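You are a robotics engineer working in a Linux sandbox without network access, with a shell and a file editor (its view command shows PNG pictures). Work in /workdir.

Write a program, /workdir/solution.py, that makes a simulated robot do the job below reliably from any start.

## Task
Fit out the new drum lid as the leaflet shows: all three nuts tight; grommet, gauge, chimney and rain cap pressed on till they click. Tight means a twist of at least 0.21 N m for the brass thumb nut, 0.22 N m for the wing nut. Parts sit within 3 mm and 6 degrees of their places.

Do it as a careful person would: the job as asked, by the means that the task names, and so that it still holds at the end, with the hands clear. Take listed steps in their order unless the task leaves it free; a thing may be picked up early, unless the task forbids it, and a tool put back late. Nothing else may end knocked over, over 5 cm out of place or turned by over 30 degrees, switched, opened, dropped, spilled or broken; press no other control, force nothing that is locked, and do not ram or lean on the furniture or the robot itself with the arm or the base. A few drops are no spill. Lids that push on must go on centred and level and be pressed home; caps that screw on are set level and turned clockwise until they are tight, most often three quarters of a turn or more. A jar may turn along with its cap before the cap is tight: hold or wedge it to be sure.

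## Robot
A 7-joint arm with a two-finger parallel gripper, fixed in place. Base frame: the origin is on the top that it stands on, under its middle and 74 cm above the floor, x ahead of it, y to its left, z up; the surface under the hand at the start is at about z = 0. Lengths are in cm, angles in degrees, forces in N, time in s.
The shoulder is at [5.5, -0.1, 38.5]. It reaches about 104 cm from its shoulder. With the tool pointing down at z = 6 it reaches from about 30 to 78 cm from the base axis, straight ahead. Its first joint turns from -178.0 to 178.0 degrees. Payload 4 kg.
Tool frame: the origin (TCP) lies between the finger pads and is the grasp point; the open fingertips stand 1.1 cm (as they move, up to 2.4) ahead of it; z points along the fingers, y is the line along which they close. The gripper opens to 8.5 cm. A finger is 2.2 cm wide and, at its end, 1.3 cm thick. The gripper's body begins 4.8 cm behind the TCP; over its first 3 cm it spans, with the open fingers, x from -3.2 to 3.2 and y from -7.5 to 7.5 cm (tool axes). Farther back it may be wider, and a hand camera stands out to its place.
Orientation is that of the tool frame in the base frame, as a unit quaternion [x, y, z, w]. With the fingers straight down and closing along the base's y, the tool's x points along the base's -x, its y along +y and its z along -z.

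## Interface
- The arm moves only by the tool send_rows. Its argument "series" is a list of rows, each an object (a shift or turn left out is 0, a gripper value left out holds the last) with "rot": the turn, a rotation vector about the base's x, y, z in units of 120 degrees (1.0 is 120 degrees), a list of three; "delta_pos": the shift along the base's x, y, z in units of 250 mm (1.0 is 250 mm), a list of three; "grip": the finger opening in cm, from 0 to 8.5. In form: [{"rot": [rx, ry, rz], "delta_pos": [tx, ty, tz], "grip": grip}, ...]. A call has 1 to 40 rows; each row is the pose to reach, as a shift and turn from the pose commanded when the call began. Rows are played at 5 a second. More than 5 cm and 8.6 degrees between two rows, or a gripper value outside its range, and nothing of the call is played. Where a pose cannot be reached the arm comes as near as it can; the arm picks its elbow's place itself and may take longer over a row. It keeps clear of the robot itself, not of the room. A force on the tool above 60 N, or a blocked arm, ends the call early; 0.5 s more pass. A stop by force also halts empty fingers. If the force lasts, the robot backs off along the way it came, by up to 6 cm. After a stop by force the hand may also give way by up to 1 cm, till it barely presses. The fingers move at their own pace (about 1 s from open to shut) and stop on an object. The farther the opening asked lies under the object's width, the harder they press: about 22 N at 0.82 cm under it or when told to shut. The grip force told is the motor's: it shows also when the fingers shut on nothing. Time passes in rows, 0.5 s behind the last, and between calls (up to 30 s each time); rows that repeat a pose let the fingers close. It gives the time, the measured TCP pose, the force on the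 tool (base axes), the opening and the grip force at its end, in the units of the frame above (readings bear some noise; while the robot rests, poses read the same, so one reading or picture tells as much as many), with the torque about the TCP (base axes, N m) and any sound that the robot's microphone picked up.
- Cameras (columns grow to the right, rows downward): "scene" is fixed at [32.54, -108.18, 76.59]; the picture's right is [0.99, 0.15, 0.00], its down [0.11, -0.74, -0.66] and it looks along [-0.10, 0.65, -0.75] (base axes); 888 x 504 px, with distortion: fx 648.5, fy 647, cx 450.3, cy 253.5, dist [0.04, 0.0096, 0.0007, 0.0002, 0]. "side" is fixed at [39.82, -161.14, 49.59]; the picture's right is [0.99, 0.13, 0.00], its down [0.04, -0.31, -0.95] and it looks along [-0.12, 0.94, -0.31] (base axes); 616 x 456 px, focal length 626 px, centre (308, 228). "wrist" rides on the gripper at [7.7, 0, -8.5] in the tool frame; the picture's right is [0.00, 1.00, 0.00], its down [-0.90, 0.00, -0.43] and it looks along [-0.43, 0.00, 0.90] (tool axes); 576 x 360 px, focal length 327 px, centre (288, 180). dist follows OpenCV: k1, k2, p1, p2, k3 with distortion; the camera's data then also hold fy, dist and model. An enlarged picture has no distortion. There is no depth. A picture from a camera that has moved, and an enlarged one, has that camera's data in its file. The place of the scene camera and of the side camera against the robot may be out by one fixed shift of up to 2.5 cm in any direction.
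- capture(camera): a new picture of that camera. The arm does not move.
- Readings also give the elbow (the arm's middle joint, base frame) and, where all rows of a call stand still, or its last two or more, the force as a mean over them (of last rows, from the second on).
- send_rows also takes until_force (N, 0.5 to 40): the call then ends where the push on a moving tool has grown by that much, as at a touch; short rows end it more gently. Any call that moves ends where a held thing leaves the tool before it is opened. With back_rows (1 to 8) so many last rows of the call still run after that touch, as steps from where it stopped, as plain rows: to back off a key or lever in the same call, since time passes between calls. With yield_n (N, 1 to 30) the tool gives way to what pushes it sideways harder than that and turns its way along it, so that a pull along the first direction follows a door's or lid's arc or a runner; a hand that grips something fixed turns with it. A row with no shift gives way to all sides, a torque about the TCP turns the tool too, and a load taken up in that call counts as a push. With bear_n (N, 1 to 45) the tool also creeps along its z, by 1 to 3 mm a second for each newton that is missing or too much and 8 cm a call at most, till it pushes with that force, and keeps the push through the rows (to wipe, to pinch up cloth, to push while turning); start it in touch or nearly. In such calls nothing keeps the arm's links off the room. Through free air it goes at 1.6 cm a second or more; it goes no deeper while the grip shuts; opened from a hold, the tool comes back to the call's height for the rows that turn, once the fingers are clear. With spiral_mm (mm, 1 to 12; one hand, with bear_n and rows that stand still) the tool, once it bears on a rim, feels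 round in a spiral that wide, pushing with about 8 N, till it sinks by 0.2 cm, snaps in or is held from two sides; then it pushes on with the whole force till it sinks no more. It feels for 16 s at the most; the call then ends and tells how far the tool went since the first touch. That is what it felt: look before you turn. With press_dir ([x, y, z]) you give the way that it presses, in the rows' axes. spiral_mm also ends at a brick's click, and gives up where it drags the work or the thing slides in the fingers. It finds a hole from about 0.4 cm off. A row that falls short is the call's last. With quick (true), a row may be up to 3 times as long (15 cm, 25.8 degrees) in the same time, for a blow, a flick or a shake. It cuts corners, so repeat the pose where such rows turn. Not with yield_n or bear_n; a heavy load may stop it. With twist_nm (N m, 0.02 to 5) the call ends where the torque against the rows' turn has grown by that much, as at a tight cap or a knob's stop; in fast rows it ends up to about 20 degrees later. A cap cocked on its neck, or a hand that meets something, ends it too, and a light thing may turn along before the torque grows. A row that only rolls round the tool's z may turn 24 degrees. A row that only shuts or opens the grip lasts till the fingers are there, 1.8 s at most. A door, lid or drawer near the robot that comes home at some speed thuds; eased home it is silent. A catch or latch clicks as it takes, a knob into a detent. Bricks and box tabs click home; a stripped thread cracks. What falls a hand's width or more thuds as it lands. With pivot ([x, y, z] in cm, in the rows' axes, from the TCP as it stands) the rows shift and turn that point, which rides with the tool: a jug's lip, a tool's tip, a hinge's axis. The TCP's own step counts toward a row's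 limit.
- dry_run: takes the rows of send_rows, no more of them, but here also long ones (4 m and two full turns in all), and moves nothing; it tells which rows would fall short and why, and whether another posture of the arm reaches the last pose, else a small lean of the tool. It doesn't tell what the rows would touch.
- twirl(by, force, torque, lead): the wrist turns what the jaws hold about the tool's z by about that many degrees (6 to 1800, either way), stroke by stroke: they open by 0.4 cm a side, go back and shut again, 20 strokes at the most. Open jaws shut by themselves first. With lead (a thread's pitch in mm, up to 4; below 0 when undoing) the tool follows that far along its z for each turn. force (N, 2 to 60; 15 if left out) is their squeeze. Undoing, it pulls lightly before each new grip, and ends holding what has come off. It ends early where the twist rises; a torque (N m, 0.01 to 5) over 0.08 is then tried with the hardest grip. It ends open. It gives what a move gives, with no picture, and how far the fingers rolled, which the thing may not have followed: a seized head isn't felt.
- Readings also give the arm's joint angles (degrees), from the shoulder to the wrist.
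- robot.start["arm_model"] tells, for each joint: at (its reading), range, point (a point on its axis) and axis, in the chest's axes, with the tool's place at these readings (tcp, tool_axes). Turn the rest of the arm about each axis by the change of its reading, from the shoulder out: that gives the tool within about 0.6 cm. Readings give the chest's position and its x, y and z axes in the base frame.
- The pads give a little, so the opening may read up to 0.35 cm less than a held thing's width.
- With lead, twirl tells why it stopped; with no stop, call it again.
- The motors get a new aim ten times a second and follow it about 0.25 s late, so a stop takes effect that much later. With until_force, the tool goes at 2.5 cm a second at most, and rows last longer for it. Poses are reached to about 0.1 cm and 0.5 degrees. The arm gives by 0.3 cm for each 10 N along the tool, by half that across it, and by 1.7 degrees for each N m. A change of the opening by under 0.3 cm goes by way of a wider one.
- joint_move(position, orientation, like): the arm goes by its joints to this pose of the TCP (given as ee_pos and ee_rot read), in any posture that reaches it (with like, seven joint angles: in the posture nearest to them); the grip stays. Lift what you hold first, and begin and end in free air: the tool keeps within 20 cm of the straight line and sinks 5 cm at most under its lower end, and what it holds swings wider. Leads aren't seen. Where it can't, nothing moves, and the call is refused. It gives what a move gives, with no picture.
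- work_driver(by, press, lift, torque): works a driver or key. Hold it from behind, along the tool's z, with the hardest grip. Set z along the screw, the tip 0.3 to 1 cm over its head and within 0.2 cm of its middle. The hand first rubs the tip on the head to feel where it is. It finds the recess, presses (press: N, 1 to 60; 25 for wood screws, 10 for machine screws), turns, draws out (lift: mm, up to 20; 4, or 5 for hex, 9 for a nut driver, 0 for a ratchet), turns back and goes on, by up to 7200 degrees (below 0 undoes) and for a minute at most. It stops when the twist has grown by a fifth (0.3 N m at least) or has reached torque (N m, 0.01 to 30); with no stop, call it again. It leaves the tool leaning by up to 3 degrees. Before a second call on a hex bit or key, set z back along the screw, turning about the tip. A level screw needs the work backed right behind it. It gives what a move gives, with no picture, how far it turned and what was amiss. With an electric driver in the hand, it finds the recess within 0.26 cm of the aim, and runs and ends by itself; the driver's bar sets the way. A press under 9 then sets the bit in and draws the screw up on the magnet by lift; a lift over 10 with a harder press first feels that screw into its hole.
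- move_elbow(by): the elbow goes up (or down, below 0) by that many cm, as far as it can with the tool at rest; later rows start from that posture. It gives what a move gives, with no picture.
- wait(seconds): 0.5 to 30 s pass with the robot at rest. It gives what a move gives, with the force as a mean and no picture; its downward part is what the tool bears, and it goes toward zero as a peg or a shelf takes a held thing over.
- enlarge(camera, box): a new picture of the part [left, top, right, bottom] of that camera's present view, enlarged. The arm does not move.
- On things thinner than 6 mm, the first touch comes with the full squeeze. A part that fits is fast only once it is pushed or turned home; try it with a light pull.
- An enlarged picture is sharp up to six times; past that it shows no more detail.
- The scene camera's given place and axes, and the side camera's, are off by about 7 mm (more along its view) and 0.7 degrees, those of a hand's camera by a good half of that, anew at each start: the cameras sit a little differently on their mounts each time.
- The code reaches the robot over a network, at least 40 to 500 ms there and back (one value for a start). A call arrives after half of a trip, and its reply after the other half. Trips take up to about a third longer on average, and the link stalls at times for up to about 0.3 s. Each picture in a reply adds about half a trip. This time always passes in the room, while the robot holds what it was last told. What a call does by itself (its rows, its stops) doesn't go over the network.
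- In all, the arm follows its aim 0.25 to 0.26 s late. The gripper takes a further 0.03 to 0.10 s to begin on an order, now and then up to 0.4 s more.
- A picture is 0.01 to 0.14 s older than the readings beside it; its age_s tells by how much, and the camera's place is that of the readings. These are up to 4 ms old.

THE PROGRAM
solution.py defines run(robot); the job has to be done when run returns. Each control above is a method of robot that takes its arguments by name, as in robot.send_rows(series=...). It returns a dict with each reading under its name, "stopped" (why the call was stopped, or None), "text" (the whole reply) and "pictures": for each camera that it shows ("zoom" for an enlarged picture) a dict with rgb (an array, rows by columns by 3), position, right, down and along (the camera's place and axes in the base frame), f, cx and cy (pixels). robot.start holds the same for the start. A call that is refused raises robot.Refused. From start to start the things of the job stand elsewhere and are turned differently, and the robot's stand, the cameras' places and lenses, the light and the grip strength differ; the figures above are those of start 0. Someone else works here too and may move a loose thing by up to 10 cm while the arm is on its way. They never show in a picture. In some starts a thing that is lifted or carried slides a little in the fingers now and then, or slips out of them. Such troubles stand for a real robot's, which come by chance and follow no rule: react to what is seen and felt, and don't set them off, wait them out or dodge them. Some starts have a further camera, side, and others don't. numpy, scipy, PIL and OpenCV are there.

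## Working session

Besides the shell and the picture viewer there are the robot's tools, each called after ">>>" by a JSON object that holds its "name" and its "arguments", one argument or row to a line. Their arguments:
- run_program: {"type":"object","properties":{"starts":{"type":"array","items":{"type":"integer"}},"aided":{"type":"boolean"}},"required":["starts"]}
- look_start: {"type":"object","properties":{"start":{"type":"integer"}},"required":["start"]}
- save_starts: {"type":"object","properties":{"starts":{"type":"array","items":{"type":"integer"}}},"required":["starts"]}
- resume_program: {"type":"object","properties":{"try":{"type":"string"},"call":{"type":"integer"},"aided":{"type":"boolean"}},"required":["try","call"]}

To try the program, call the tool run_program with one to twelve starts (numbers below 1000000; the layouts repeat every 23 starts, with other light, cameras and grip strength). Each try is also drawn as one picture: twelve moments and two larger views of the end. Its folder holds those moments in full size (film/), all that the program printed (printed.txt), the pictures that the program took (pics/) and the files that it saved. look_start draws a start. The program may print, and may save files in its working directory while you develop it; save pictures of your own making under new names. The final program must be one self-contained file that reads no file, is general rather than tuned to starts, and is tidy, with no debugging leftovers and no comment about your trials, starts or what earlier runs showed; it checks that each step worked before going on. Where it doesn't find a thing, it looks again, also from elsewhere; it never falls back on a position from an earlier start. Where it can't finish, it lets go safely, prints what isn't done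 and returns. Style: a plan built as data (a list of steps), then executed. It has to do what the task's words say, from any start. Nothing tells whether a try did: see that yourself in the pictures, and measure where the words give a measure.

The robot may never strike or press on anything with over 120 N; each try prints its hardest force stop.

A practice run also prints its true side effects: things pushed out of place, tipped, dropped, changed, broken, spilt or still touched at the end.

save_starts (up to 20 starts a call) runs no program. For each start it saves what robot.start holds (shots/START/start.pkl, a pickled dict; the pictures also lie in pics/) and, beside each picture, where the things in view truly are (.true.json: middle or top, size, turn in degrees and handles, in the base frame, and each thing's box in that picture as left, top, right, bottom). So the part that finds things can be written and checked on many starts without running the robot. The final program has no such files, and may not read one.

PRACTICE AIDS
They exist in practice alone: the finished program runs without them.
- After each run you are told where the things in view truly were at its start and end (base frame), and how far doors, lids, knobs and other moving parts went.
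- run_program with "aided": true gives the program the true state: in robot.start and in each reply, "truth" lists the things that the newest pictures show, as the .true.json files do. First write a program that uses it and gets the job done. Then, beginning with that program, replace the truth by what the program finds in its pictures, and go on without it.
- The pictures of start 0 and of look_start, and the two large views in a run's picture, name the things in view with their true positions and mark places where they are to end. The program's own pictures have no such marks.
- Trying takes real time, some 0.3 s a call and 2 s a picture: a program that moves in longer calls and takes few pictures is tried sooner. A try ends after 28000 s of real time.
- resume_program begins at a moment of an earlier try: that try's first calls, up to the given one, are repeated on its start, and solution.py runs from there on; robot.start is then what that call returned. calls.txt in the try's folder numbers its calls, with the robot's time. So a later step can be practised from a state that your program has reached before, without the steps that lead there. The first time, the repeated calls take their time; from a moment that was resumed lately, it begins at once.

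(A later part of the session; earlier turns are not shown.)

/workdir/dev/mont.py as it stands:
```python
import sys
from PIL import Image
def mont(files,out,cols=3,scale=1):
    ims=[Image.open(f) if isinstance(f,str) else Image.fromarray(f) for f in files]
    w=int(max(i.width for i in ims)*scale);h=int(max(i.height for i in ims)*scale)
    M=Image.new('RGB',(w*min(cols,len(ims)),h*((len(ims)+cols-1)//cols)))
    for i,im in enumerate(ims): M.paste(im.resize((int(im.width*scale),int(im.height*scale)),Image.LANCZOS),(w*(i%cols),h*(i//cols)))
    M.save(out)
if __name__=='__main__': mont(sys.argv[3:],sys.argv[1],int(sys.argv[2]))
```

View /tmp/m.png

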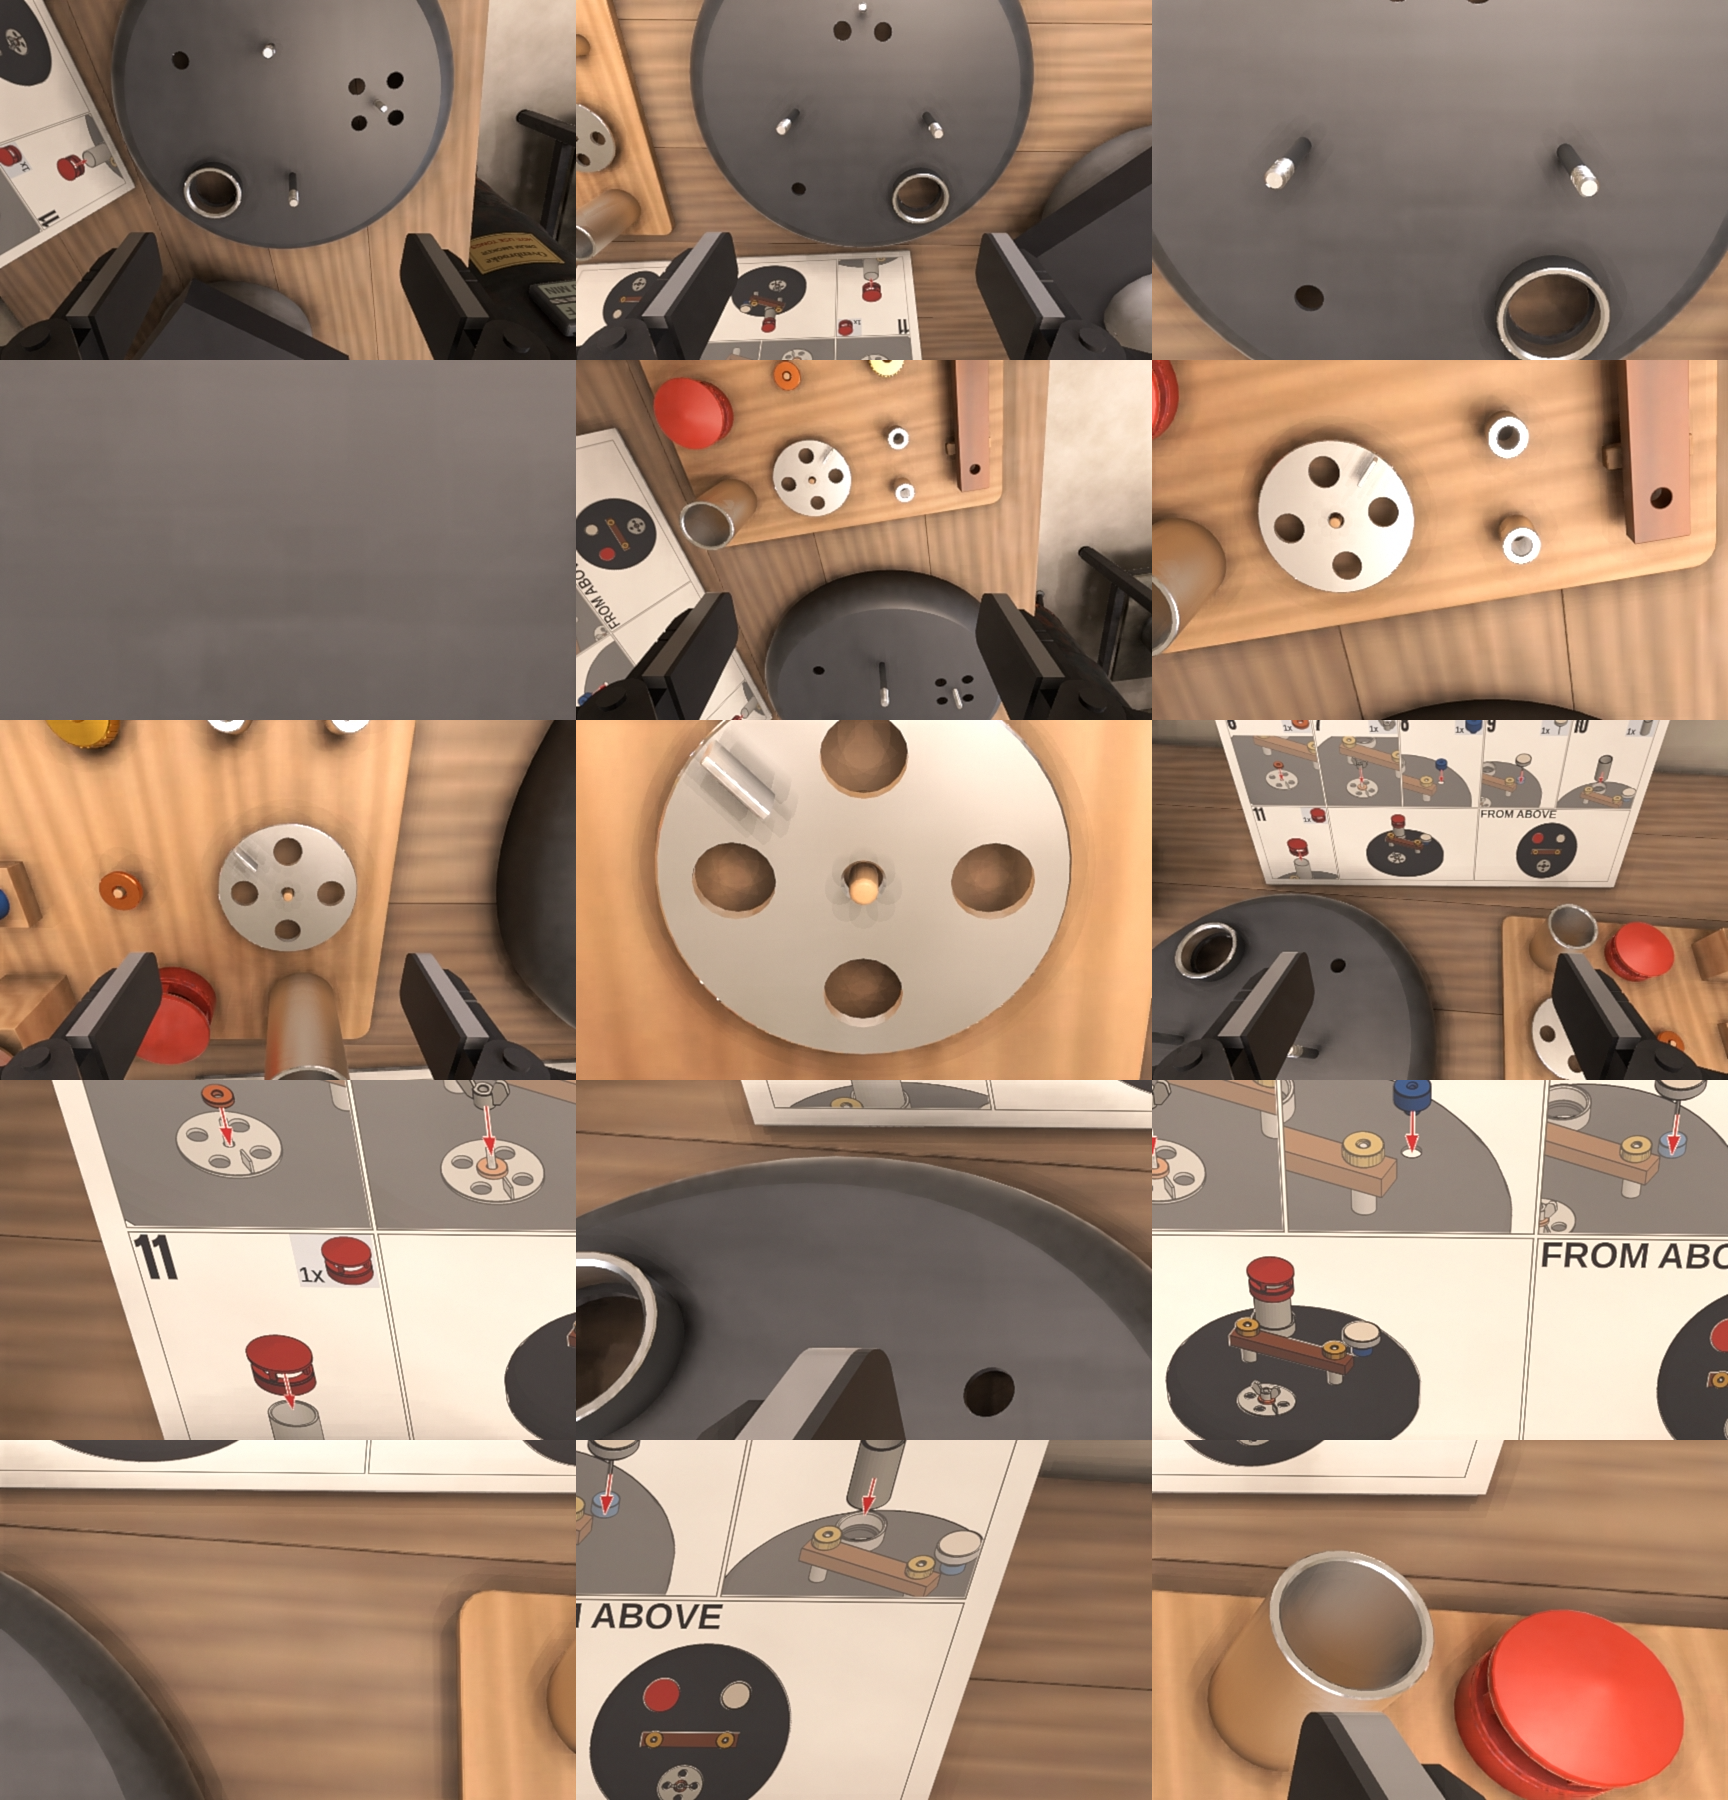

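```bash
cd /workdir; cat > dev/base0.py <<'EOF'
import numpy as np, pickle, time, os
from scipy.spatial.transform import Rotation as Rot
def down(yaw, lean=(0,0,0)):
    a=np.radians(yaw); x=np.array([np.cos(a),np.sin(a),0]); z=np.array([0,0,-1.])
    return Rot.from_rotvec(lean,degrees=True)*Rot.from_matrix(np.stack([x,np.cross(z,x),z],1))
class Arm:
    def __init__(s,robot):
        s.r=robot; s.last=robot.start; s.log=[]; s.sync()
    def sync(s): s.cp=s.p; s.cR=s.R
    @property
    def p(s): return np.array(s.last['ee_pos'])
    @property
    def R(s): return Rot.from_quat(s.last['ee_rot'])
    def rows(s,p,R,grip=None,step=4.,ang=8.,hold=1):
        d=np.array(p)-s.cp; w=(R*s.cR.inv()).as_rotvec(degrees=True)
        n=int(max(1,np.ceil(np.linalg.norm(d)/step),np.ceil(np.linalg.norm(w)/ang)))
        out=[]
        for k in list(range(1,n+1))+[n]*hold:
            row=dict(delta_pos=list(d*k/n/25),rot=list(w*k/n/120))
            if grip is not None: row['grip']=grip
            out.append(row)
        return out
    def rep(s,tag):
        L=s.last
        print(tag,'p',s.p,'err',np.round(s.p-s.cp,2),np.round((s.R*s.cR.inv()).as_rotvec(degrees=True),2),L['stopped'],L['joint angles'],'F',L['ft_force'],L['wrist_torque'],'g',L['grip_width'],L['finger_force'],'t',L['t'],{k:v for k,v in L.items() if k not in('stopped','text','t','ee_pos','ee_rot','ft_force','wrist_torque','grip_width','finger_force','joint angles','elbow','chest position','chest axes','truth','pictures') and not k.startswith('joints allow')})
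    def go(s,p,R=None,grip=None,step=4.,ang=8.,hold=1,**kw):
        R=s.cR if R is None else R
        s.last=s.r.send_rows(series=s.rows(p,R,grip,step,ang,hold),**kw)
        s.cp=np.array(p,float); s.cR=R
        s.rep('go')
        if s.last['stopped'] or kw: print('    ',s.last['text'].split('\nt:')[0][:300] if not s.last['text'].startswith('t:') else ''); s.sync()
        return s.last
    def wait(s,t): s.last=s.r.wait(seconds=t); s.rep('wait')
    def snap(s,name,box=None,cam='wrist'):
        if box is None: r=s.r.capture(camera=cam); pic=r['pictures'][cam]
        else: r=s.r.enlarge(camera=cam,box=box); pic=r['pictures']['zoom']
        s.log.append(dict(name=name,pic=pic,p=s.p,q=s.last['ee_rot'],box=box,grip=s.last['grip_width'],truth=r.get('truth')))
        pickle.dump(s.log,open('log.pkl','wb'))
        return r
    def zoom(s,name,P,half):
        M=s.R.as_matrix(); v=M.T@(np.array(P)-s.p)-[7.7,0,-8.5]
        d=v@[-.43,0,.903]; u=288+327*v[1]/d; w=180+327*(v@[-.903,0,-.43])/d; h=max(30,327*half/d)
        return s.snap(name,[int(max(0,u-1.6*h)),int(max(0,w-h)),int(min(576,u+1.6*h)),int(min(360,w+h))])
EOF
cat dev/base0.py > solution.py; cat >> solution.py <<'EOF'
def run(robot):
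    a=Arm(robot)
    a.go([25,-45,32],down(-135)); a.wait(.5); a.wait(1); a.wait(2)
    c=np.array([13.8,-31.8,4.5])
    def view(name,P,yaw,dist,tilt=0,half=None):
        y=np.radians(yaw); R=down(yaw,np.array([-np.sin(y),np.cos(y),0])*tilt)
        p=np.array(P)-R.apply(np.array([7.7,0,-8.5])+dist*np.array([-.43,0,.903]))
        a.go(p,R); a.wait(.5)
        if half: a.zoom(name,P,half)
        else: a.snap(name)
    for yaw,tilt in ((-135,-15),(-180,0),(-90,-10),(-45,0),(0,-20),(45,0)):
        view('lid',c,yaw,31,tilt)
    lid=lambda x,y,z: c*[1,1,0]+Rot.from_euler('z',-46,degrees=True).apply([x,y,z])
    for name,P,h in (('collar',lid(-5.5,8,6),4),('hole',lid(7,7,4.5),2),('studB',lid(6,0,7.5),3.5),('vent',lid(0,-8,5),4),('studA',lid(-6,0,7.5),3.5)):
        for yaw in (-45,-135):
            view(name,P,yaw,22,10 if yaw==-135 else 0,h)
    a.go([22,-45,22],down(-135))
    T=robot.start['truth']
    for t in T:
        if t['name'] in('new drum lid','hardware board','leaflet'): continue
        far=np.hypot(*t['centre'][:2])>72
        P=np.array(t['centre']); h=max(t['size'])*.6+.3
        if t['name']=='wooden handle bar': h=6
        view(t['name'],P,125-360+60,24,25,h)
EOF
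```

```text
(no output)
```

>>> {"name": "run_program", "arguments": {
  "starts": [0],
  "aided": true
}}

```text
start 0: the program ran to its end; ended at 111 s after 89 calls; force stops 0; side effects: none; picture: runs/004_start0/film.png
truly, at the start (base frame, cm): new drum lid middle [13.8, -31.8, 5.0], turned -46.0 degrees; steel spacer middle [28.3, -53.7, 2.2], turned -45.0 degrees; steel spacer middle [31.8, -57.3, 2.2], turned -45.0 degrees; wooden handle bar middle [28.6, -63.3, 2.8], turned -45.0 degrees; damper disc middle [36.1, -49.5, 2.9], turned -45.0 degrees; copper washer middle [42.4, -55.9, 2.2], turned -45.0 degrees; brass thumb nut middle [36.4, -61.9, 1.8], turned -45.0 degrees; brass thumb nut middle [41.0, -66.5, 1.8], turned -45.0 degrees; wing nut middle [37.5, -72.1, 2.1], turned -45.0 degrees; chimney pipe middle [41.4, -42.8, 4.5], turned -45.0 degrees; red rain cap middle [47.4, -48.8, 3.0], turned -45.0 degrees; blue grommet middle [48.1, -60.8, 2.4], turned -45.0 degrees; pit gauge middle [53.7, -55.2, 4.5], turned -45.0 degrees; hardware board middle [39.2, -56.9, 2.8], turned -45.0 degrees; leaflet middle [44.4, -21.4, 13.3], turned -41.0 degrees
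truly, at the end (base frame, cm): new drum lid middle [13.8, -31.8, 5.0], turned -46.0 degrees; steel spacer middle [28.3, -53.7, 2.2], turned -45.0 degrees; steel spacer middle [31.8, -57.3, 2.2], turned -45.0 degrees; wooden handle bar middle [28.6, -63.3, 2.8], turned -45.0 degrees; damper disc middle [36.1, -49.5, 2.9], turned -45.0 degrees; copper washer middle [42.4, -55.9, 2.2], turned -45.0 degrees; brass thumb nut middle [36.4, -61.9, 1.8], turned -45.0 degrees; brass thumb nut middle [41.0, -66.5, 1.8], turned -45.0 degrees; wing nut middle [37.5, -72.1, 2.1], turned -45.0 degrees; chimney pipe middle [41.4, -42.8, 4.5], turned -45.0 degrees; red rain cap middle [47.4, -48.8, 3.0], turned -45.0 degrees; blue grommet middle [48.1, -60.8, 2.4], turned -45.0 degrees; pit gauge middle [53.7, -55.2, 4.5], turned -45.0 degrees; hardware board middle [39.2, -56.9, 2.8], turned -45.0 degrees; leaflet middle [44.4, -21.4, 13.3], turned -41.0 degrees; foil-wrapped roll middle [58.7, -60.8, -27.3], turned -42.0 degrees
truly, parts that move: brown takeout box right front ear turns from 90 (shut) to 0 (open) degrees: -0 at the start, -0 to -0 on the way, -0 at the end; brown takeout box right wall top turns from 90 (shut) to 0 (open) degrees: 0 at the start, 0 to 0 on the way, 0 at the end
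07  0.16 -0.05] None [-78.5, 72.3, 0.1, 37.1, -26.6, 69.8, -87.4] F [-0.4, 0.7, 0.3] [-0.02, 0.01, -0.02] g 8.52 0.1 t 93.6 {}
wait p [ 33.01 -67.17  12.83] err [-0.08  0.02  0.2 ] [-0.04  0.02 -0.07] None [-78.5, 72.2, 0.0, 37.2, -26.6, 69.7, -87.3] F [-0.7, 0.0, 0.3] [0.0, 0.03, -0.04] g 8.52 0.0 t 94.7 {'mean force': [-0.2, -0.05, 0.24]}
go p [ 30.22 -71.59  12.88] err [ 0.63  1.2  -0.05] [-0.23  0.01 -0.24] None [-81.3, 87.5, 1.6, 1.3, -26.5, 89.3, -93.9] F [0.3, -0.4, -0.2] [-0.02, 0.0, -0.01] g 8.52 0.0 t 96.2 {'out of reach, approached as far as the arm can': 'row 2 (row 2: joint 4 at its end (1 is at the shoulder); short by 1.7 cm and 0.0 degrees)'}
wait p [ 30.23 -71.59  12.87] err [ 0.64  1.2  -0.06] [-0.23  0.01 -0.24] None [-81.3, 87.5, 1.6, 1.3, -26.5, 89.3, -93.9] F [0.7, 0.7, 0.8] [0.0, 0.0, -0.02] g 8.52 0.1 t 97.3 {'mean force': [-0.19, -0.07, -0.03]}
go p [ 34.48 -42.26  15.25] err [ 0.99  1.23 -0.08] [-0.23  0.01 -0.24] None [-76.0, 43.1, -8.2, 103.4, -36.4, 32.1, -74.0] F [0.3, -0.4, -0.1] [-0.01, -0.01, 0.01] g 8.52 0.1 t 100.7 {}
wait p [ 34.47 -42.3   15.23] err [ 0.98  1.19 -0.1 ] [-0.23  0.01 -0.24] None [-76.0, 43.2, -8.2, 103.3, -36.4, 32.3, -74.0] F [-0.5, -0.8, 0.0] [-0.02, 0.0, 0.03] g 8.52 0.0 t 101.8 {'mean force': [-0.15, 0.11, 0.31]}
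go p [ 40.38 -48.24  13.66] err [ 0.89  1.25 -0.17] [-0.15  0.01 -0.1 ] None [-69.5, 51.1, -4.8, 86.9, -33.1, 38.5, -82.8] F [0.5, -0.8, -0.2] [-0.01, 0.03, -0.02] g 8.52 0.1 t 103.4 {}
wait p [ 40.35 -48.21  13.64] err [ 0.86  1.28 -0.19] [-0.23  0.01 -0.24] None [-69.6, 51.1, -4.8, 87.1, -33.1, 38.4, -82.7] F [-0.4, -0.3, -0.2] [0.01, 0.0, -0.04] g 8.52 0.1 t 104.5 {'mean force': [0.45, -0.18, 0.1]}
go p [ 40.97 -60.14  13.08] err [ 0.78  1.35 -0.15] [-0.15  0.01 -0.1 ] None [-70.0, 64.0, 0.9, 56.2, -30.2, 56.8, -88.6] F [0.4, -0.4, 0.2] [-0.01, -0.01, 0.01] g 8.52 0.0 t 106.5 {}
wait p [ 40.96 -60.13  13.09] err [ 0.77  1.36 -0.14] [-0.23  0.01 -0.24] None [-70.0, 63.9, 0.9, 56.3, -30.2, 56.7, -88.6] F [-0.6, -0.2, 0.1] [-0.01, -0.03, -0.01] g 8.52 0.0 t 107.6 {'mean force': [-0.41, 0.16, 0.22]}
go p [ 46.32 -54.16  15.08] err [ 0.53  1.73 -0.25] [-0.23  0.01 -0.24] None [-63.5, 57.8, 0.7, 66.6, -31.4, 50.3, -92.1] F [0.5, 0.4, -0.4] [-0.05, -0.01, -0.02] g 8.52 0.1 t 109.2 {}
wait p [ 46.29 -54.2   15.06] err [ 0.5   1.69 -0.27] [-0.23  0.01 -0.24] None [-63.5, 57.9, 0.7, 66.5, -31.4, 50.4, -92.0] F [0.0, 0.3, -0.4] [0.01, 0.0, 0.03] g 8.52 0.0 t 110.3 {'mean force': [-0.2, -0.04, -0.19]}
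```

```bash
cd /workdir; head -44 runs/004_start0/printed.txt | cut -c1-130; python3 dev/mont.py /tmp/m.png 3 $(ls runs/004_start0/pics/*.png | tail -n +4 | head -15);  python3 dev/mont.py /tmp/w.png 3 $(ls runs/004_start0/pics/*.png | tail -12)
```

```text
go p [ 24.92 -44.84  31.93] err [-0.08  0.16 -0.07] [0.27 0.24 0.03] None [-71.1, 28.7, -6.0, 85.1, 3.3, 66.6, -70.6] F [0.6, -0.2
wait p [ 24.92 -44.87  31.98] err [-0.08  0.13 -0.02] [ 0.17  0.19 -0.08] None [-71.1, 28.6, -6.0, 85.1, 3.2, 66.7, -70.6] F [0.3,
wait p [ 24.92 -44.87  31.98] err [-0.08  0.13 -0.02] [ 0.17  0.19 -0.08] None [-71.1, 28.6, -6.0, 85.1, 3.2, 66.7, -70.6] F [0.6,
wait p [ 24.92 -44.87  31.98] err [-0.08  0.13 -0.02] [ 0.17  0.19 -0.08] None [-71.1, 28.6, -6.0, 85.1, 3.2, 66.7, -70.6] F [-0.2
go p [ 13.5  -31.85  24.96] err [-0.02  0.23  0.17] [-0.03 -0.21  0.08] None [-62.6, 13.2, 1.4, 128.2, 23.9, 35.9, -90.3] F [0.0, 
wait p [ 13.51 -31.86  24.93] err [-0.01  0.22  0.14] [ 0.07 -0.17  0.07] None [-62.6, 13.3, 1.3, 128.1, 23.9, 36.0, -90.2] F [-0.
go p [  8.13 -31.81  23.79] err [-0.04 -0.01 -0.2 ] [ 0.11  0.   -0.23] None [-81.6, 16.1, 5.9, 124.0, -2.6, 40.0, -90.9] F [0.2, 
wait p [  8.15 -31.82  23.82] err [-0.02 -0.02 -0.17] [ 0.11  0.   -0.11] None [-81.5, 16.1, 5.9, 124.1, -2.6, 40.0, -90.9] F [-0.
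go p [ 13.92 -33.93  24.65] err [ 0.12  0.03 -0.02] [-0.22  0.15 -0.09] None [-86.3, 14.0, -13.8, 127.1, 12.6, 30.2, -27.3] F [-0.
wait p [ 13.91 -33.93  24.67] err [ 0.11  0.03 -0.  ] [-0.23 -0.01 -0.16] None [-86.3, 14.0, -13.8, 127.1, 12.6, 30.2, -27.3] F [-
go p [ 17.8  -35.87  24.02] err [ 0.02 -0.09  0.03] [ 0.15  0.06 -0.03] None [-92.6, 25.1, -27.7, 112.6, 15.8, 46.2, 11.0] F [0.4,
wait p [ 17.79 -35.87  24.04] err [ 0.01 -0.09  0.05] [ 0.15  0.06 -0.13] None [-92.6, 25.1, -27.7, 112.7, 15.8, 46.1, 11.0] F [-0
go p [ 12.37 -31.8   24.86] err [-0.05  0.    0.12] [-0.25 -0.15  0.07] None [-141.2, 29.7, -58.9, 123.1, 8.0, 39.2, 80.4] F [-0.1
wait p [ 12.37 -31.81  24.86] err [-0.05 -0.01  0.12] [-0.23 -0.04 -0.04] None [-141.1, 29.7, -58.8, 123.0, 7.9, 39.3, 80.4] F [-0
go p [ 17.85 -27.84  24.15] err [ 0.07 -0.02  0.16] [-0.04  0.11  0.13] None [-111.0, 24.0, -56.6, 125.1, 29.0, 44.9, 80.5] F [-0.
wait p [ 17.84 -27.84  24.13] err [ 0.06 -0.02  0.14] [-0.04  0.11  0.03] None [-111.0, 24.1, -56.6, 125.1, 28.9, 44.9, 80.5] F [-
go p [ 16.96 -23.55  17.4 ] err [-0.02 -0.02  0.03] [ 0.11 -0.04  0.08] None [-81.1, 22.5, -19.9, 138.0, 20.2, 22.1, -1.2] F [-0.2
wait p [ 16.97 -23.58  17.42] err [-0.01 -0.05  0.05] [0.04 0.11 0.08] None [-81.1, 22.5, -19.9, 138.0, 20.3, 22.1, -1.2] F [-0.3,
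go p [ 13.13 -24.83  16.85] err [ 0.02  0.08 -0.04] [ 0.04 -0.16 -0.17] None [-89.1, 25.1, -6.6, 134.2, -11.6, 27.6, -41.7] F [0.4
wait p [ 13.14 -24.84  16.86] err [ 0.03  0.07 -0.03] [ 0.04 -0.16 -0.17] None [-89.0, 25.1, -6.6, 134.1, -11.5, 27.6, -41.7] F [-
go p [ 24.81 -33.17  15.84] err [-0.13  0.05 -0.03] [ 0.19  0.17 -0.03] None [-74.4, 34.2, -19.2, 117.2, 20.6, 31.9, -4.4] F [0.4,
wait p [ 24.79 -33.17  15.87] err [-0.15  0.05  0.  ] [ 0.04  0.11 -0.03] None [-74.4, 34.2, -19.2, 117.2, 20.6, 31.9, -4.4] F [0.
go p [ 21.   -34.53  15.31] err [-0.08  0.06 -0.08] [ 0.05  0.09 -0.15] None [-76.4, 35.1, -3.7, 114.7, -11.3, 35.5, -52.4] F [0.0
wait p [ 21.02 -34.53  15.33] err [-0.06  0.06 -0.06] [-0.1   0.15 -0.05] None [-76.4, 35.1, -3.7, 114.7, -11.3, 35.5, -52.4] F [-
go p [ 19.22 -37.34  18.86] err [ 0.01  0.02 -0.01] [ 0.11 -0.04  0.08] None [-86.8, 32.1, -22.4, 112.9, 18.8, 38.6, 7.6] F [-0.6,
wait p [ 19.23 -37.38  18.86] err [ 0.02 -0.02 -0.01] [ 0.11 -0.04 -0.03] None [-86.7, 32.1, -22.4, 112.8, 18.8, 38.6, 7.6] F [-0.
go p [ 15.24 -38.84  18.35] err [-0.11 -0.1  -0.04] [-0.21  0.1  -0.01] None [-84.8, 33.8, -2.7, 107.8, -9.1, 44.6, -45.7] F [0.7,
wait p [ 15.24 -38.84  18.36] err [-0.11 -0.1  -0.03] [-0.21  0.1   0.09] None [-84.8, 33.8, -2.7, 107.8, -9.1, 44.6, -45.6] F [0.
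go p [  9.42 -38.63  16.39] err [ 0.13 -0.03  0.02] [-0.11  0.04  0.23] None [-99.9, 34.1, -20.6, 115.9, 21.0, 33.4, 20.0] F [0.3,
wait p [  9.4  -38.63  16.37] err [ 0.11 -0.03  0.  ] [0.   0.   0.08] None [-99.9, 34.2, -20.6, 115.9, 21.0, 33.4, 19.9] F [-0.2,
go p [  5.45 -39.98  15.87] err [ 0.03 -0.   -0.02] [-0.01 -0.07 -0.01] None [-97.1, 37.6, -1.8, 106.8, -7.6, 43.6, -33.5] F [0.3,
wait p [  5.43 -39.98  15.86] err [ 0.01 -0.   -0.03] [-0.01 -0.07 -0.01] None [-97.2, 37.6, -1.9, 106.8, -7.6, 43.6, -33.5] F [-0
go p [ 10.93 -28.84  18.98] err [ 0.05 -0.11  0.11] [-0.04 -0.11  0.08] None [-99.3, 22.8, -23.5, 131.3, 18.4, 28.8, 16.3] F [0.1,
wait p [ 10.93 -28.84  18.96] err [ 0.05 -0.11  0.09] [ 0.06 -0.15  0.08] None [-99.3, 22.9, -23.5, 131.3, 18.4, 28.8, 16.3] F [-0
go p [  6.89 -30.08  18.52] err [-0.12  0.03  0.13] [ 0.19  0.03 -0.04] None [-97.2, 26.2, -2.9, 124.1, -8.3, 37.8, -33.6] F [-0.2
wait p [  6.89 -30.07  18.53] err [-0.12  0.04  0.14] [0.15 0.12 0.01] None [-97.2, 26.2, -2.9, 124.1, -8.3, 37.8, -33.6] F [-0.1,
go p [ 21.91 -45.1   22.22] err [-0.09 -0.1   0.22] [-0.11 -0.04  0.13] None [-69.3, 34.1, 2.2, 95.7, -1.7, 50.1, -62.7] F [0.3, 0
go p [ 20.22 -54.48  12.99] err [-0.17 -0.09 -0.04] [ 0.1   0.02 -0.16] None [-91.5, 53.6, -4.6, 82.4, -28.5, 49.5, -66.7] F [-0.1
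wait p [ 20.23 -54.48  13.02] err [-0.16 -0.09 -0.01] [-0.04  0.02 -0.07] None [-91.5, 53.5, -4.6, 82.5, -28.5, 49.4, -66.6] F [-0
go p [ 24.   -58.2   12.91] err [ 0.11 -0.21 -0.12] [-0.04  0.02 -0.07] None [-86.9, 57.5, -3.0, 72.5, -28.3, 53.6, -72.1] F [-0.1
wait p [ 24.   -58.19  12.92] err [ 0.11 -0.2  -0.11] [-0.04  0.02 -0.07] None [-86.9, 57.5, -3.0, 72.6, -28.3, 53.6, -72.1] F [0.
go p [ 20.98 -64.06  13.62] err [ 0.29 -0.07 -0.01] [ 0.08  0.02 -0.05] None [-88.7, 63.9, -0.7, 55.3, -27.0, 65.0, -74.2] F [0.5,
wait p [ 20.98 -64.05  13.59] err [ 0.29 -0.06 -0.04] [-0.04  0.02 -0.07] None [-88.7, 63.9, -0.7, 55.4, -27.0, 64.9, -74.2] F [0.
go p [ 28.49 -50.26  13.92] err [ 0.3  -0.07  0.19] [-0.04  0.02 -0.07] None [-83.4, 49.6, -6.1, 90.3, -31.0, 42.0, -72.0] F [-0.3
```

View /tmp/m.png

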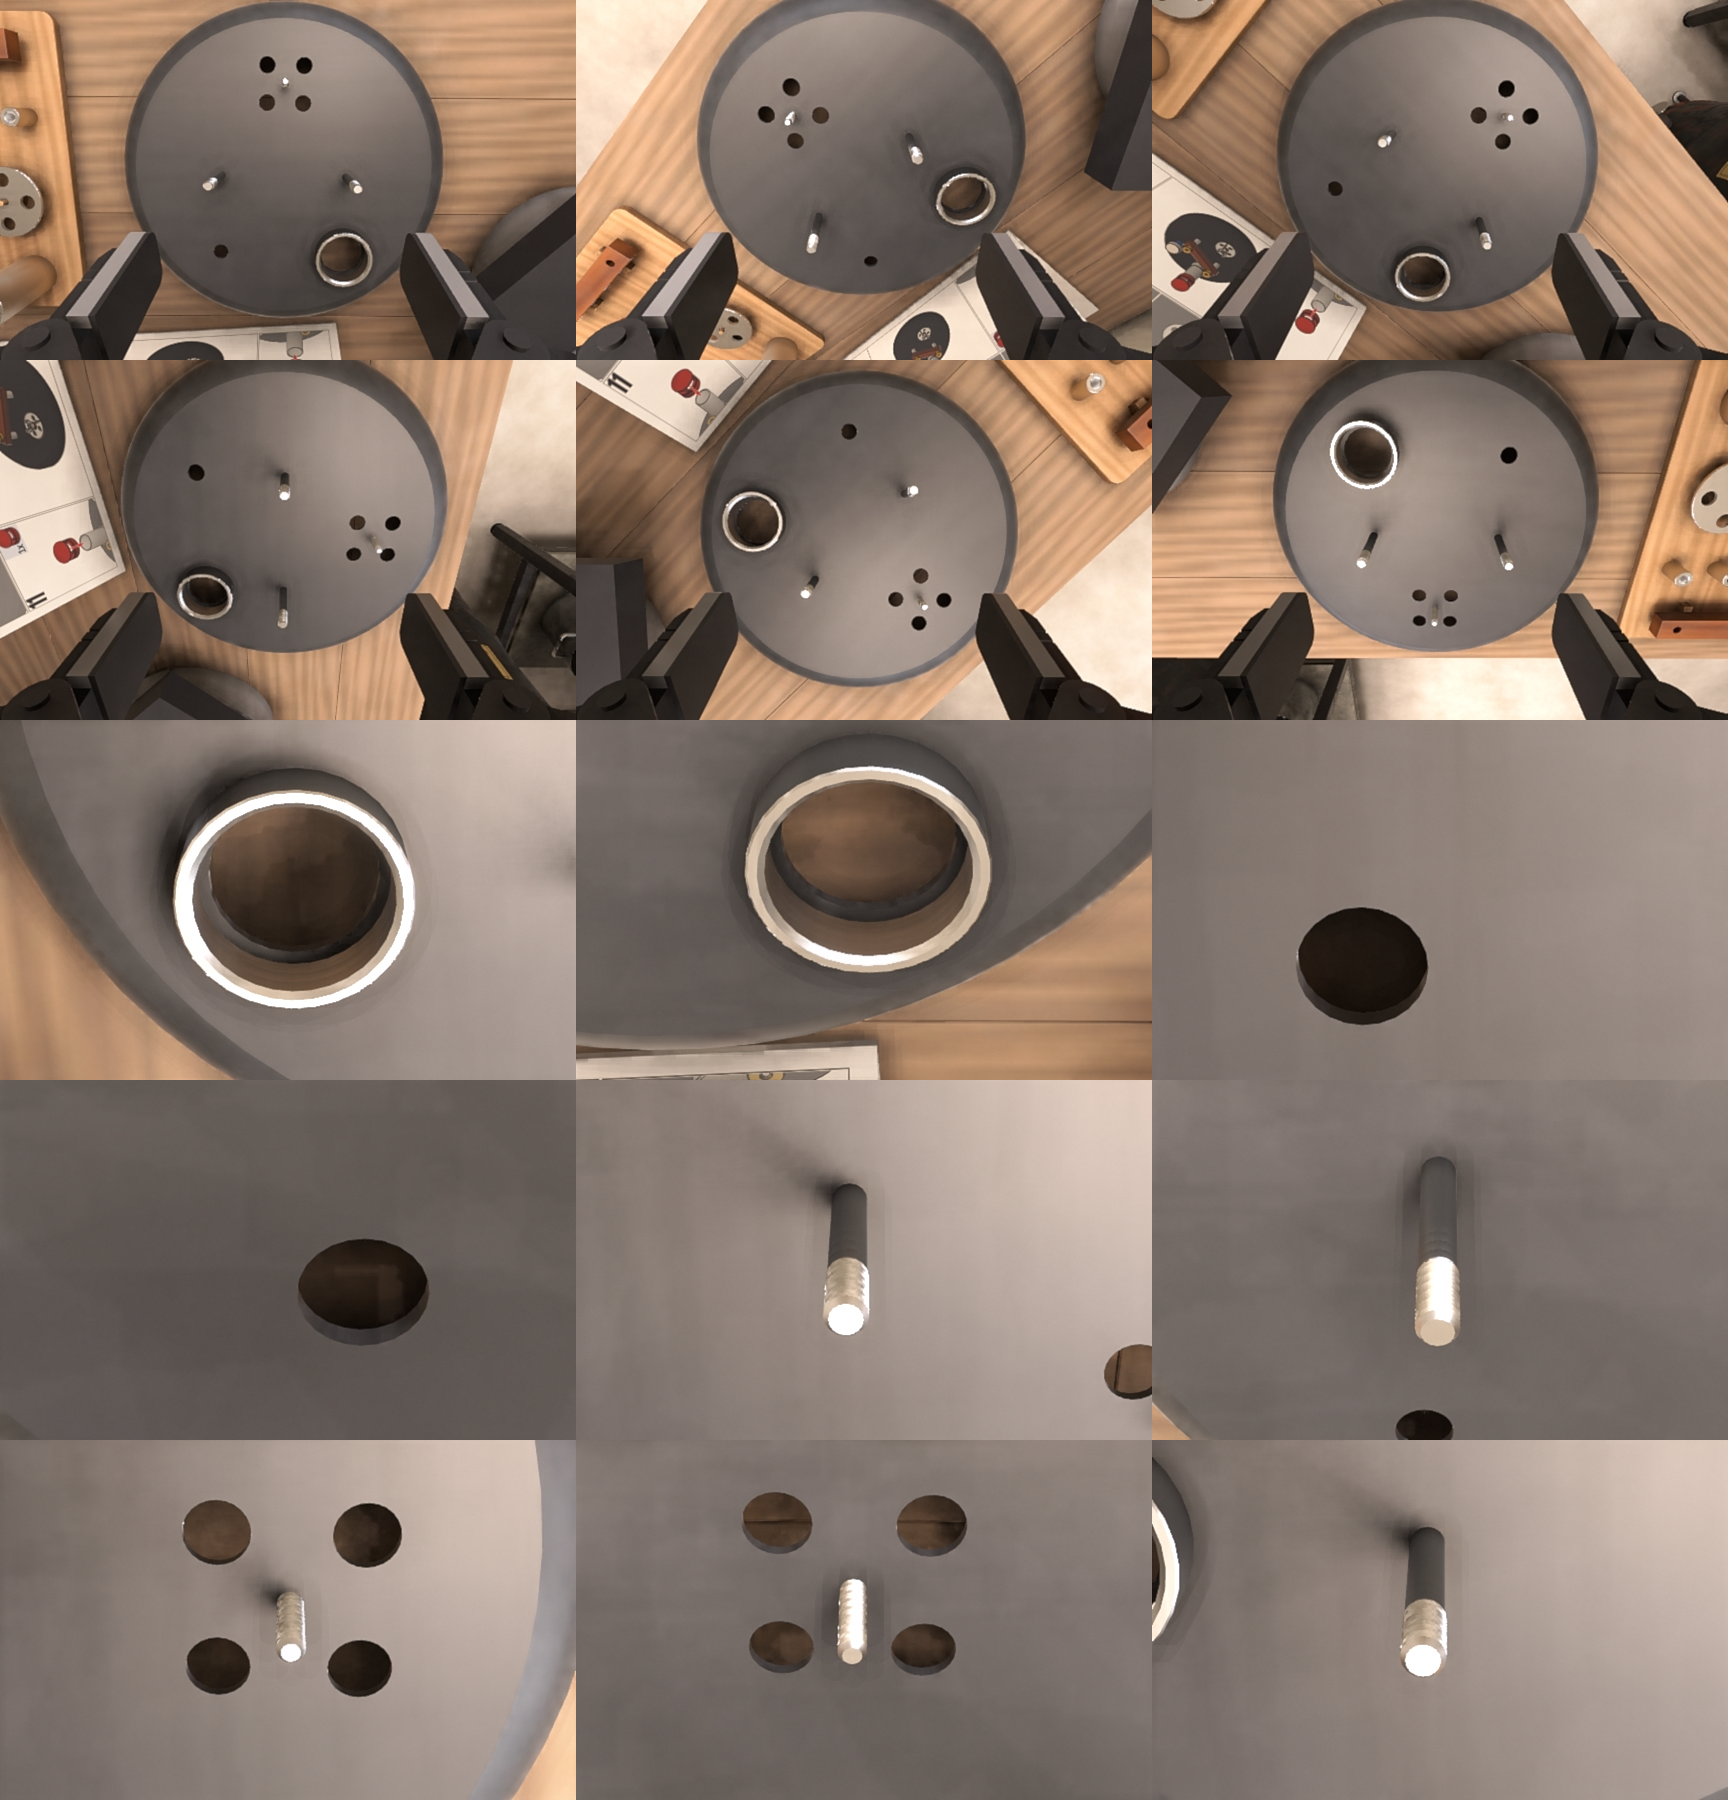

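View /tmp/w.png

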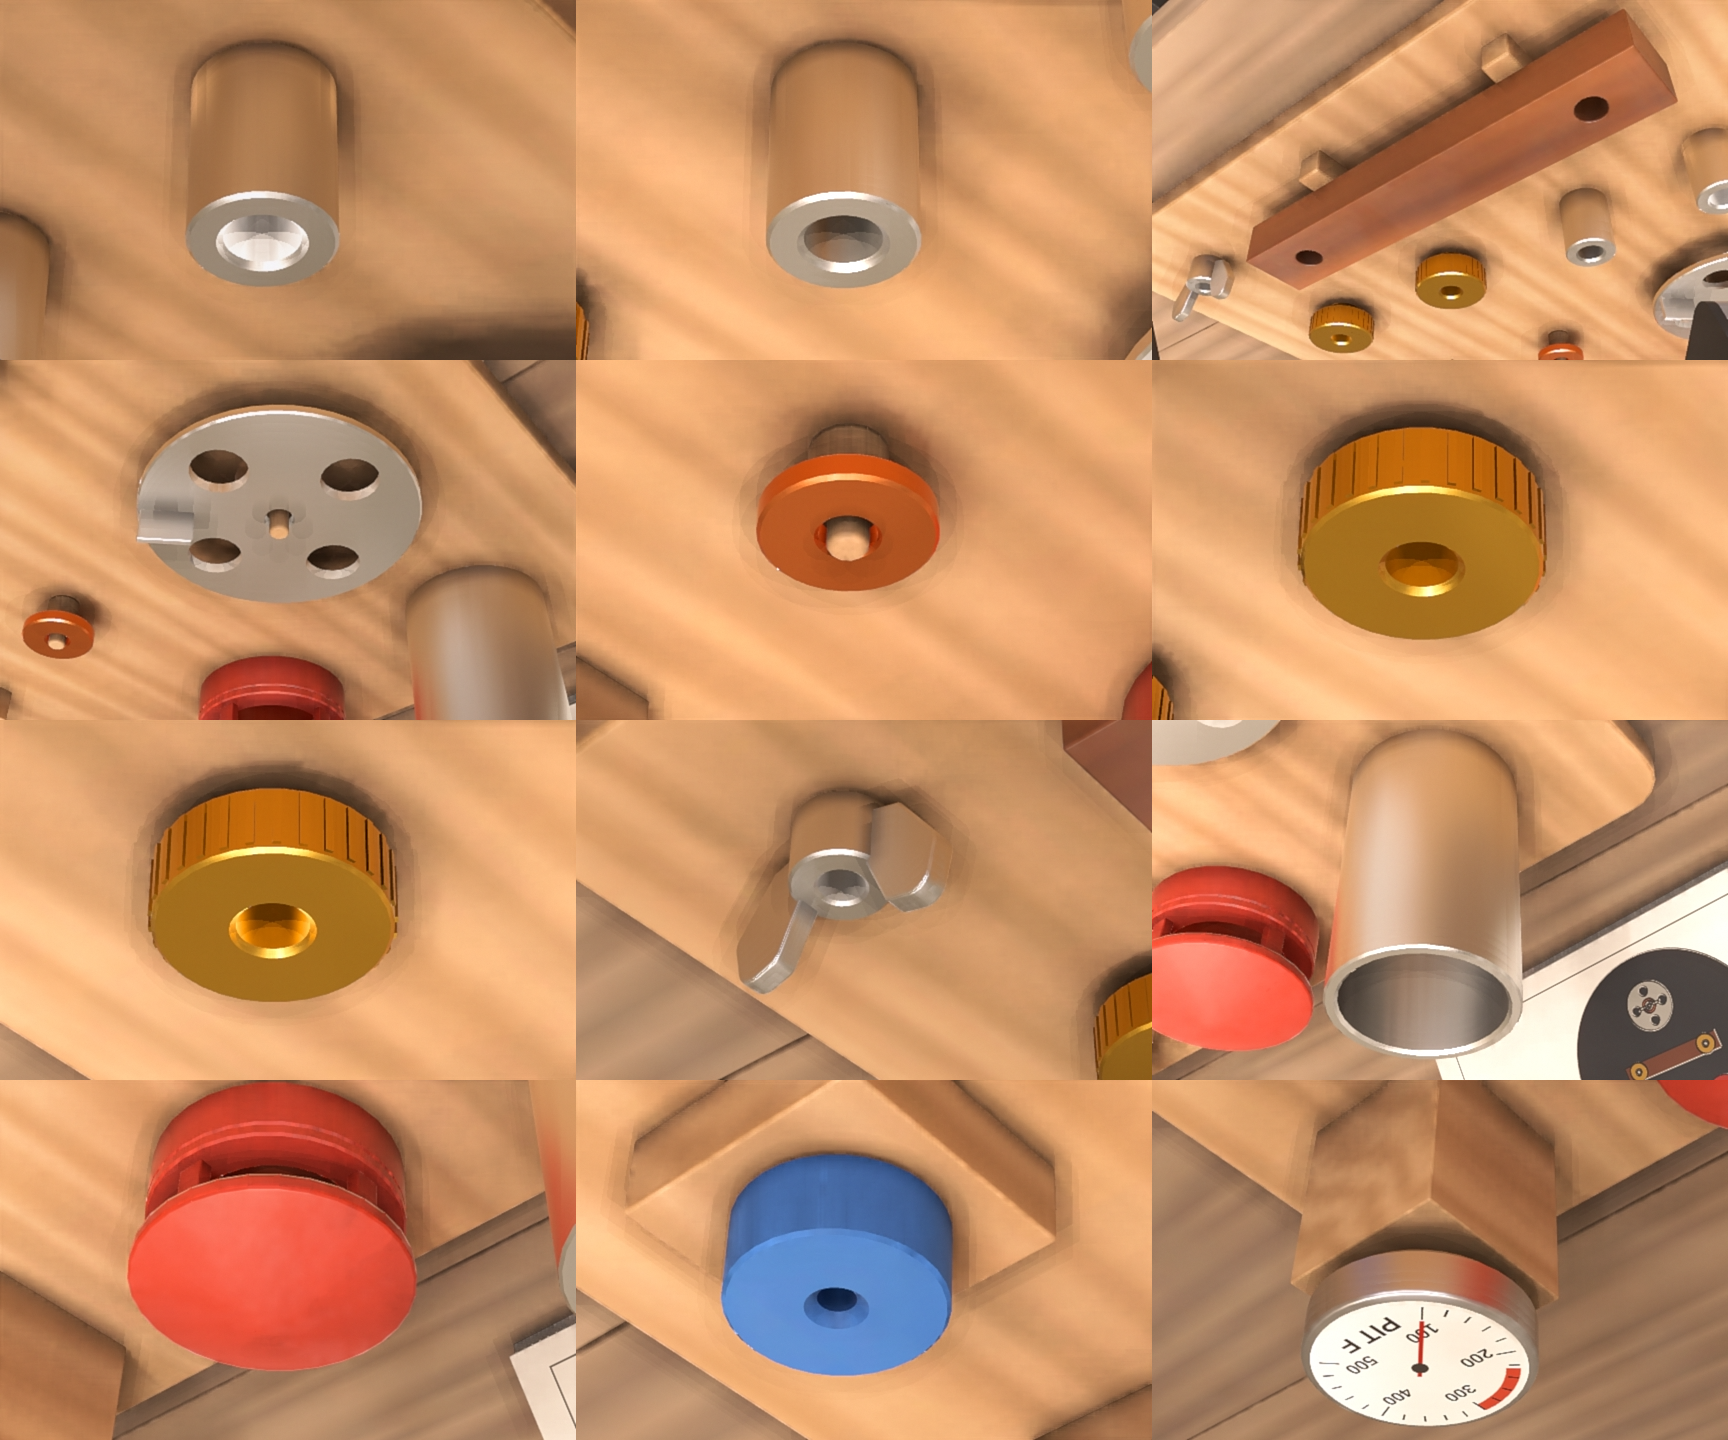

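```bash
cd /workdir; cat > dev/meas.py <<'EOF'
import numpy as np, pickle, cv2
from scipy.spatial.transform import Rotation as Rot
from scipy.optimize import least_squares
from scipy import ndimage as ndi
class V:
    off=0.5
    def __init__(s,pic):
        s.rgb=pic['rgb']; s.im=pic['rgb'].astype(np.float32); s.p0=np.array(pic['position'],float)
        s.A0=Rot.from_matrix(np.array([pic['right'],pic['down'],pic['along']],float).T).as_matrix()
        s.f=pic['f']; s.c=np.array([pic['cx'],pic['cy']]); s.mount(np.zeros(6))
    def mount(s,m):
        s.p=s.p0+s.A0@m[:3]; s.A=s.A0@Rot.from_rotvec(m[3:6],degrees=True).as_matrix()
    def proj(s,P):
        q=(np.asarray(P)-s.p)@s.A; return s.f*q[...,:2]/q[...,2:]+s.c-s.off
    def ray(s,uv):
        q=(np.asarray(uv,float)+s.off-s.c)/s.f; return np.concatenate([q,np.ones_like(q[...,:1])],-1)@s.A.T
    def plane(s,uv,z):
        d=s.ray(uv); return s.p+d*((z-s.p[2])/d[...,2:])
    def samp(s,P):
        uv=s.proj(P).astype(np.float32); return cv2.remap(s.im,uv[...,0],uv[...,1],cv2.INTER_LINEAR,borderValue=(np.nan,)*3)
    def top(s,c,half,z,res=.02):
        g=np.arange(-half,half,res); X,Y=np.meshgrid(c[0]+g,c[1]-g); return np.nan_to_num(s.samp(np.stack([X,Y,X*0+z],-1))).astype(np.uint8)
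    def edges(s,c,r,w,sign=0,n=60):
        a=np.arange(n)*2*np.pi/n; u=np.stack([np.cos(a),np.sin(a),0*a],1)
        px=np.linalg.norm(c-s.p)/s.f; rs=np.arange(r-w,r+w,px/3)
        pr=s.samp(c+u[:,None]*rs[None,:,None]); ok=np.isfinite(pr).all((1,2))
        g=ndi.gaussian_filter1d(np.nan_to_num(pr),2,axis=1,order=1)
        m=np.linalg.norm(g,axis=2) if sign==0 else sign*g.sum(2)
        k=m[:,1:-1].argmax(1)+1; i=np.arange(n); d=(m[i,k-1]-m[i,k+1])/(2*(m[i,k-1]-2*m[i,k]+m[i,k+1])-1e-9)
        rr=rs[k]+np.clip(d,-1,1)*px/3; ok&=m[i,k]>1
        return s.proj(c+u*rr[:,None])[ok]
EOF
cat > /tmp/b.py <<'EOF'
import sys; sys.path.insert(0,'/workdir/dev')
from meas import *
from mont import mont
L=pickle.load(open('/workdir/runs/004_start0/log.pkl','rb'))
vs=[V(l['pic']) for l in L[:16]]
for v in vs[:6]:
    t=v.top([13.8,-31.8],14,4.5,.05); g=t.astype(float).mean(2); d=cv2.medianBlur(t[...,1].copy(),81).astype(float)
    lab,n=ndi.label(t[...,1]<d*.7)
    out=[]
    for i in range(1,n+1):
        y,x=np.nonzero(lab==i)
        if 300<len(x)<900 and abs(x.std()-y.std())<1: 
            p=Rot.from_euler('z',46,degrees=True).apply([x.mean()*.05-14,14-y.mean()*.05,0]); out.append((*np.round(p[:2],2),round(np.sqrt(len(x)/np.pi)*.05,2)))
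    print(np.array(out).tolist())
mont([v.top([13.8,-31.8],14,z,.05) for z in(4.5,6) for v in vs[:6:2]],'/tmp/m.png',3)
EOF
python3 /tmp/b.py
```

```text
[[1.03, 16.92, 0.82], [-5.58, 0.19, 0.53], [6.38, 7.52, 0.71], [-1.35, -6.86, 0.72], [-1.37, -10.15, 0.73], [1.92, -6.88, 0.73], [1.92, -10.15, 0.73]]
[[6.07, 7.3, 0.7], [-1.66, -7.04, 0.72], [-1.67, -10.32, 0.73], [1.62, -7.04, 0.73], [1.61, -10.33, 0.73]]
[[6.48, 7.77, 0.71], [-1.23, -6.6, 0.73], [-1.24, -9.88, 0.73], [2.05, -6.6, 0.73], [2.05, -9.89, 0.73]]
[[6.38, 8.01, 0.72], [-1.35, -6.34, 0.72], [-1.36, -9.62, 0.72], [1.93, -6.35, 0.73], [1.92, -9.61, 0.73]]
[[-13.38, 4.97, 0.63], [6.05, 8.12, 0.71], [-1.69, -6.28, 0.73], [-1.7, -9.57, 0.73], [1.59, -6.28, 0.73], [1.59, -9.57, 0.73]]
[[5.78, 8.04, 0.72], [-1.94, -6.34, 0.72], [-1.95, -9.63, 0.72], [1.34, -6.36, 0.72], [1.34, -9.64, 0.73]]
```

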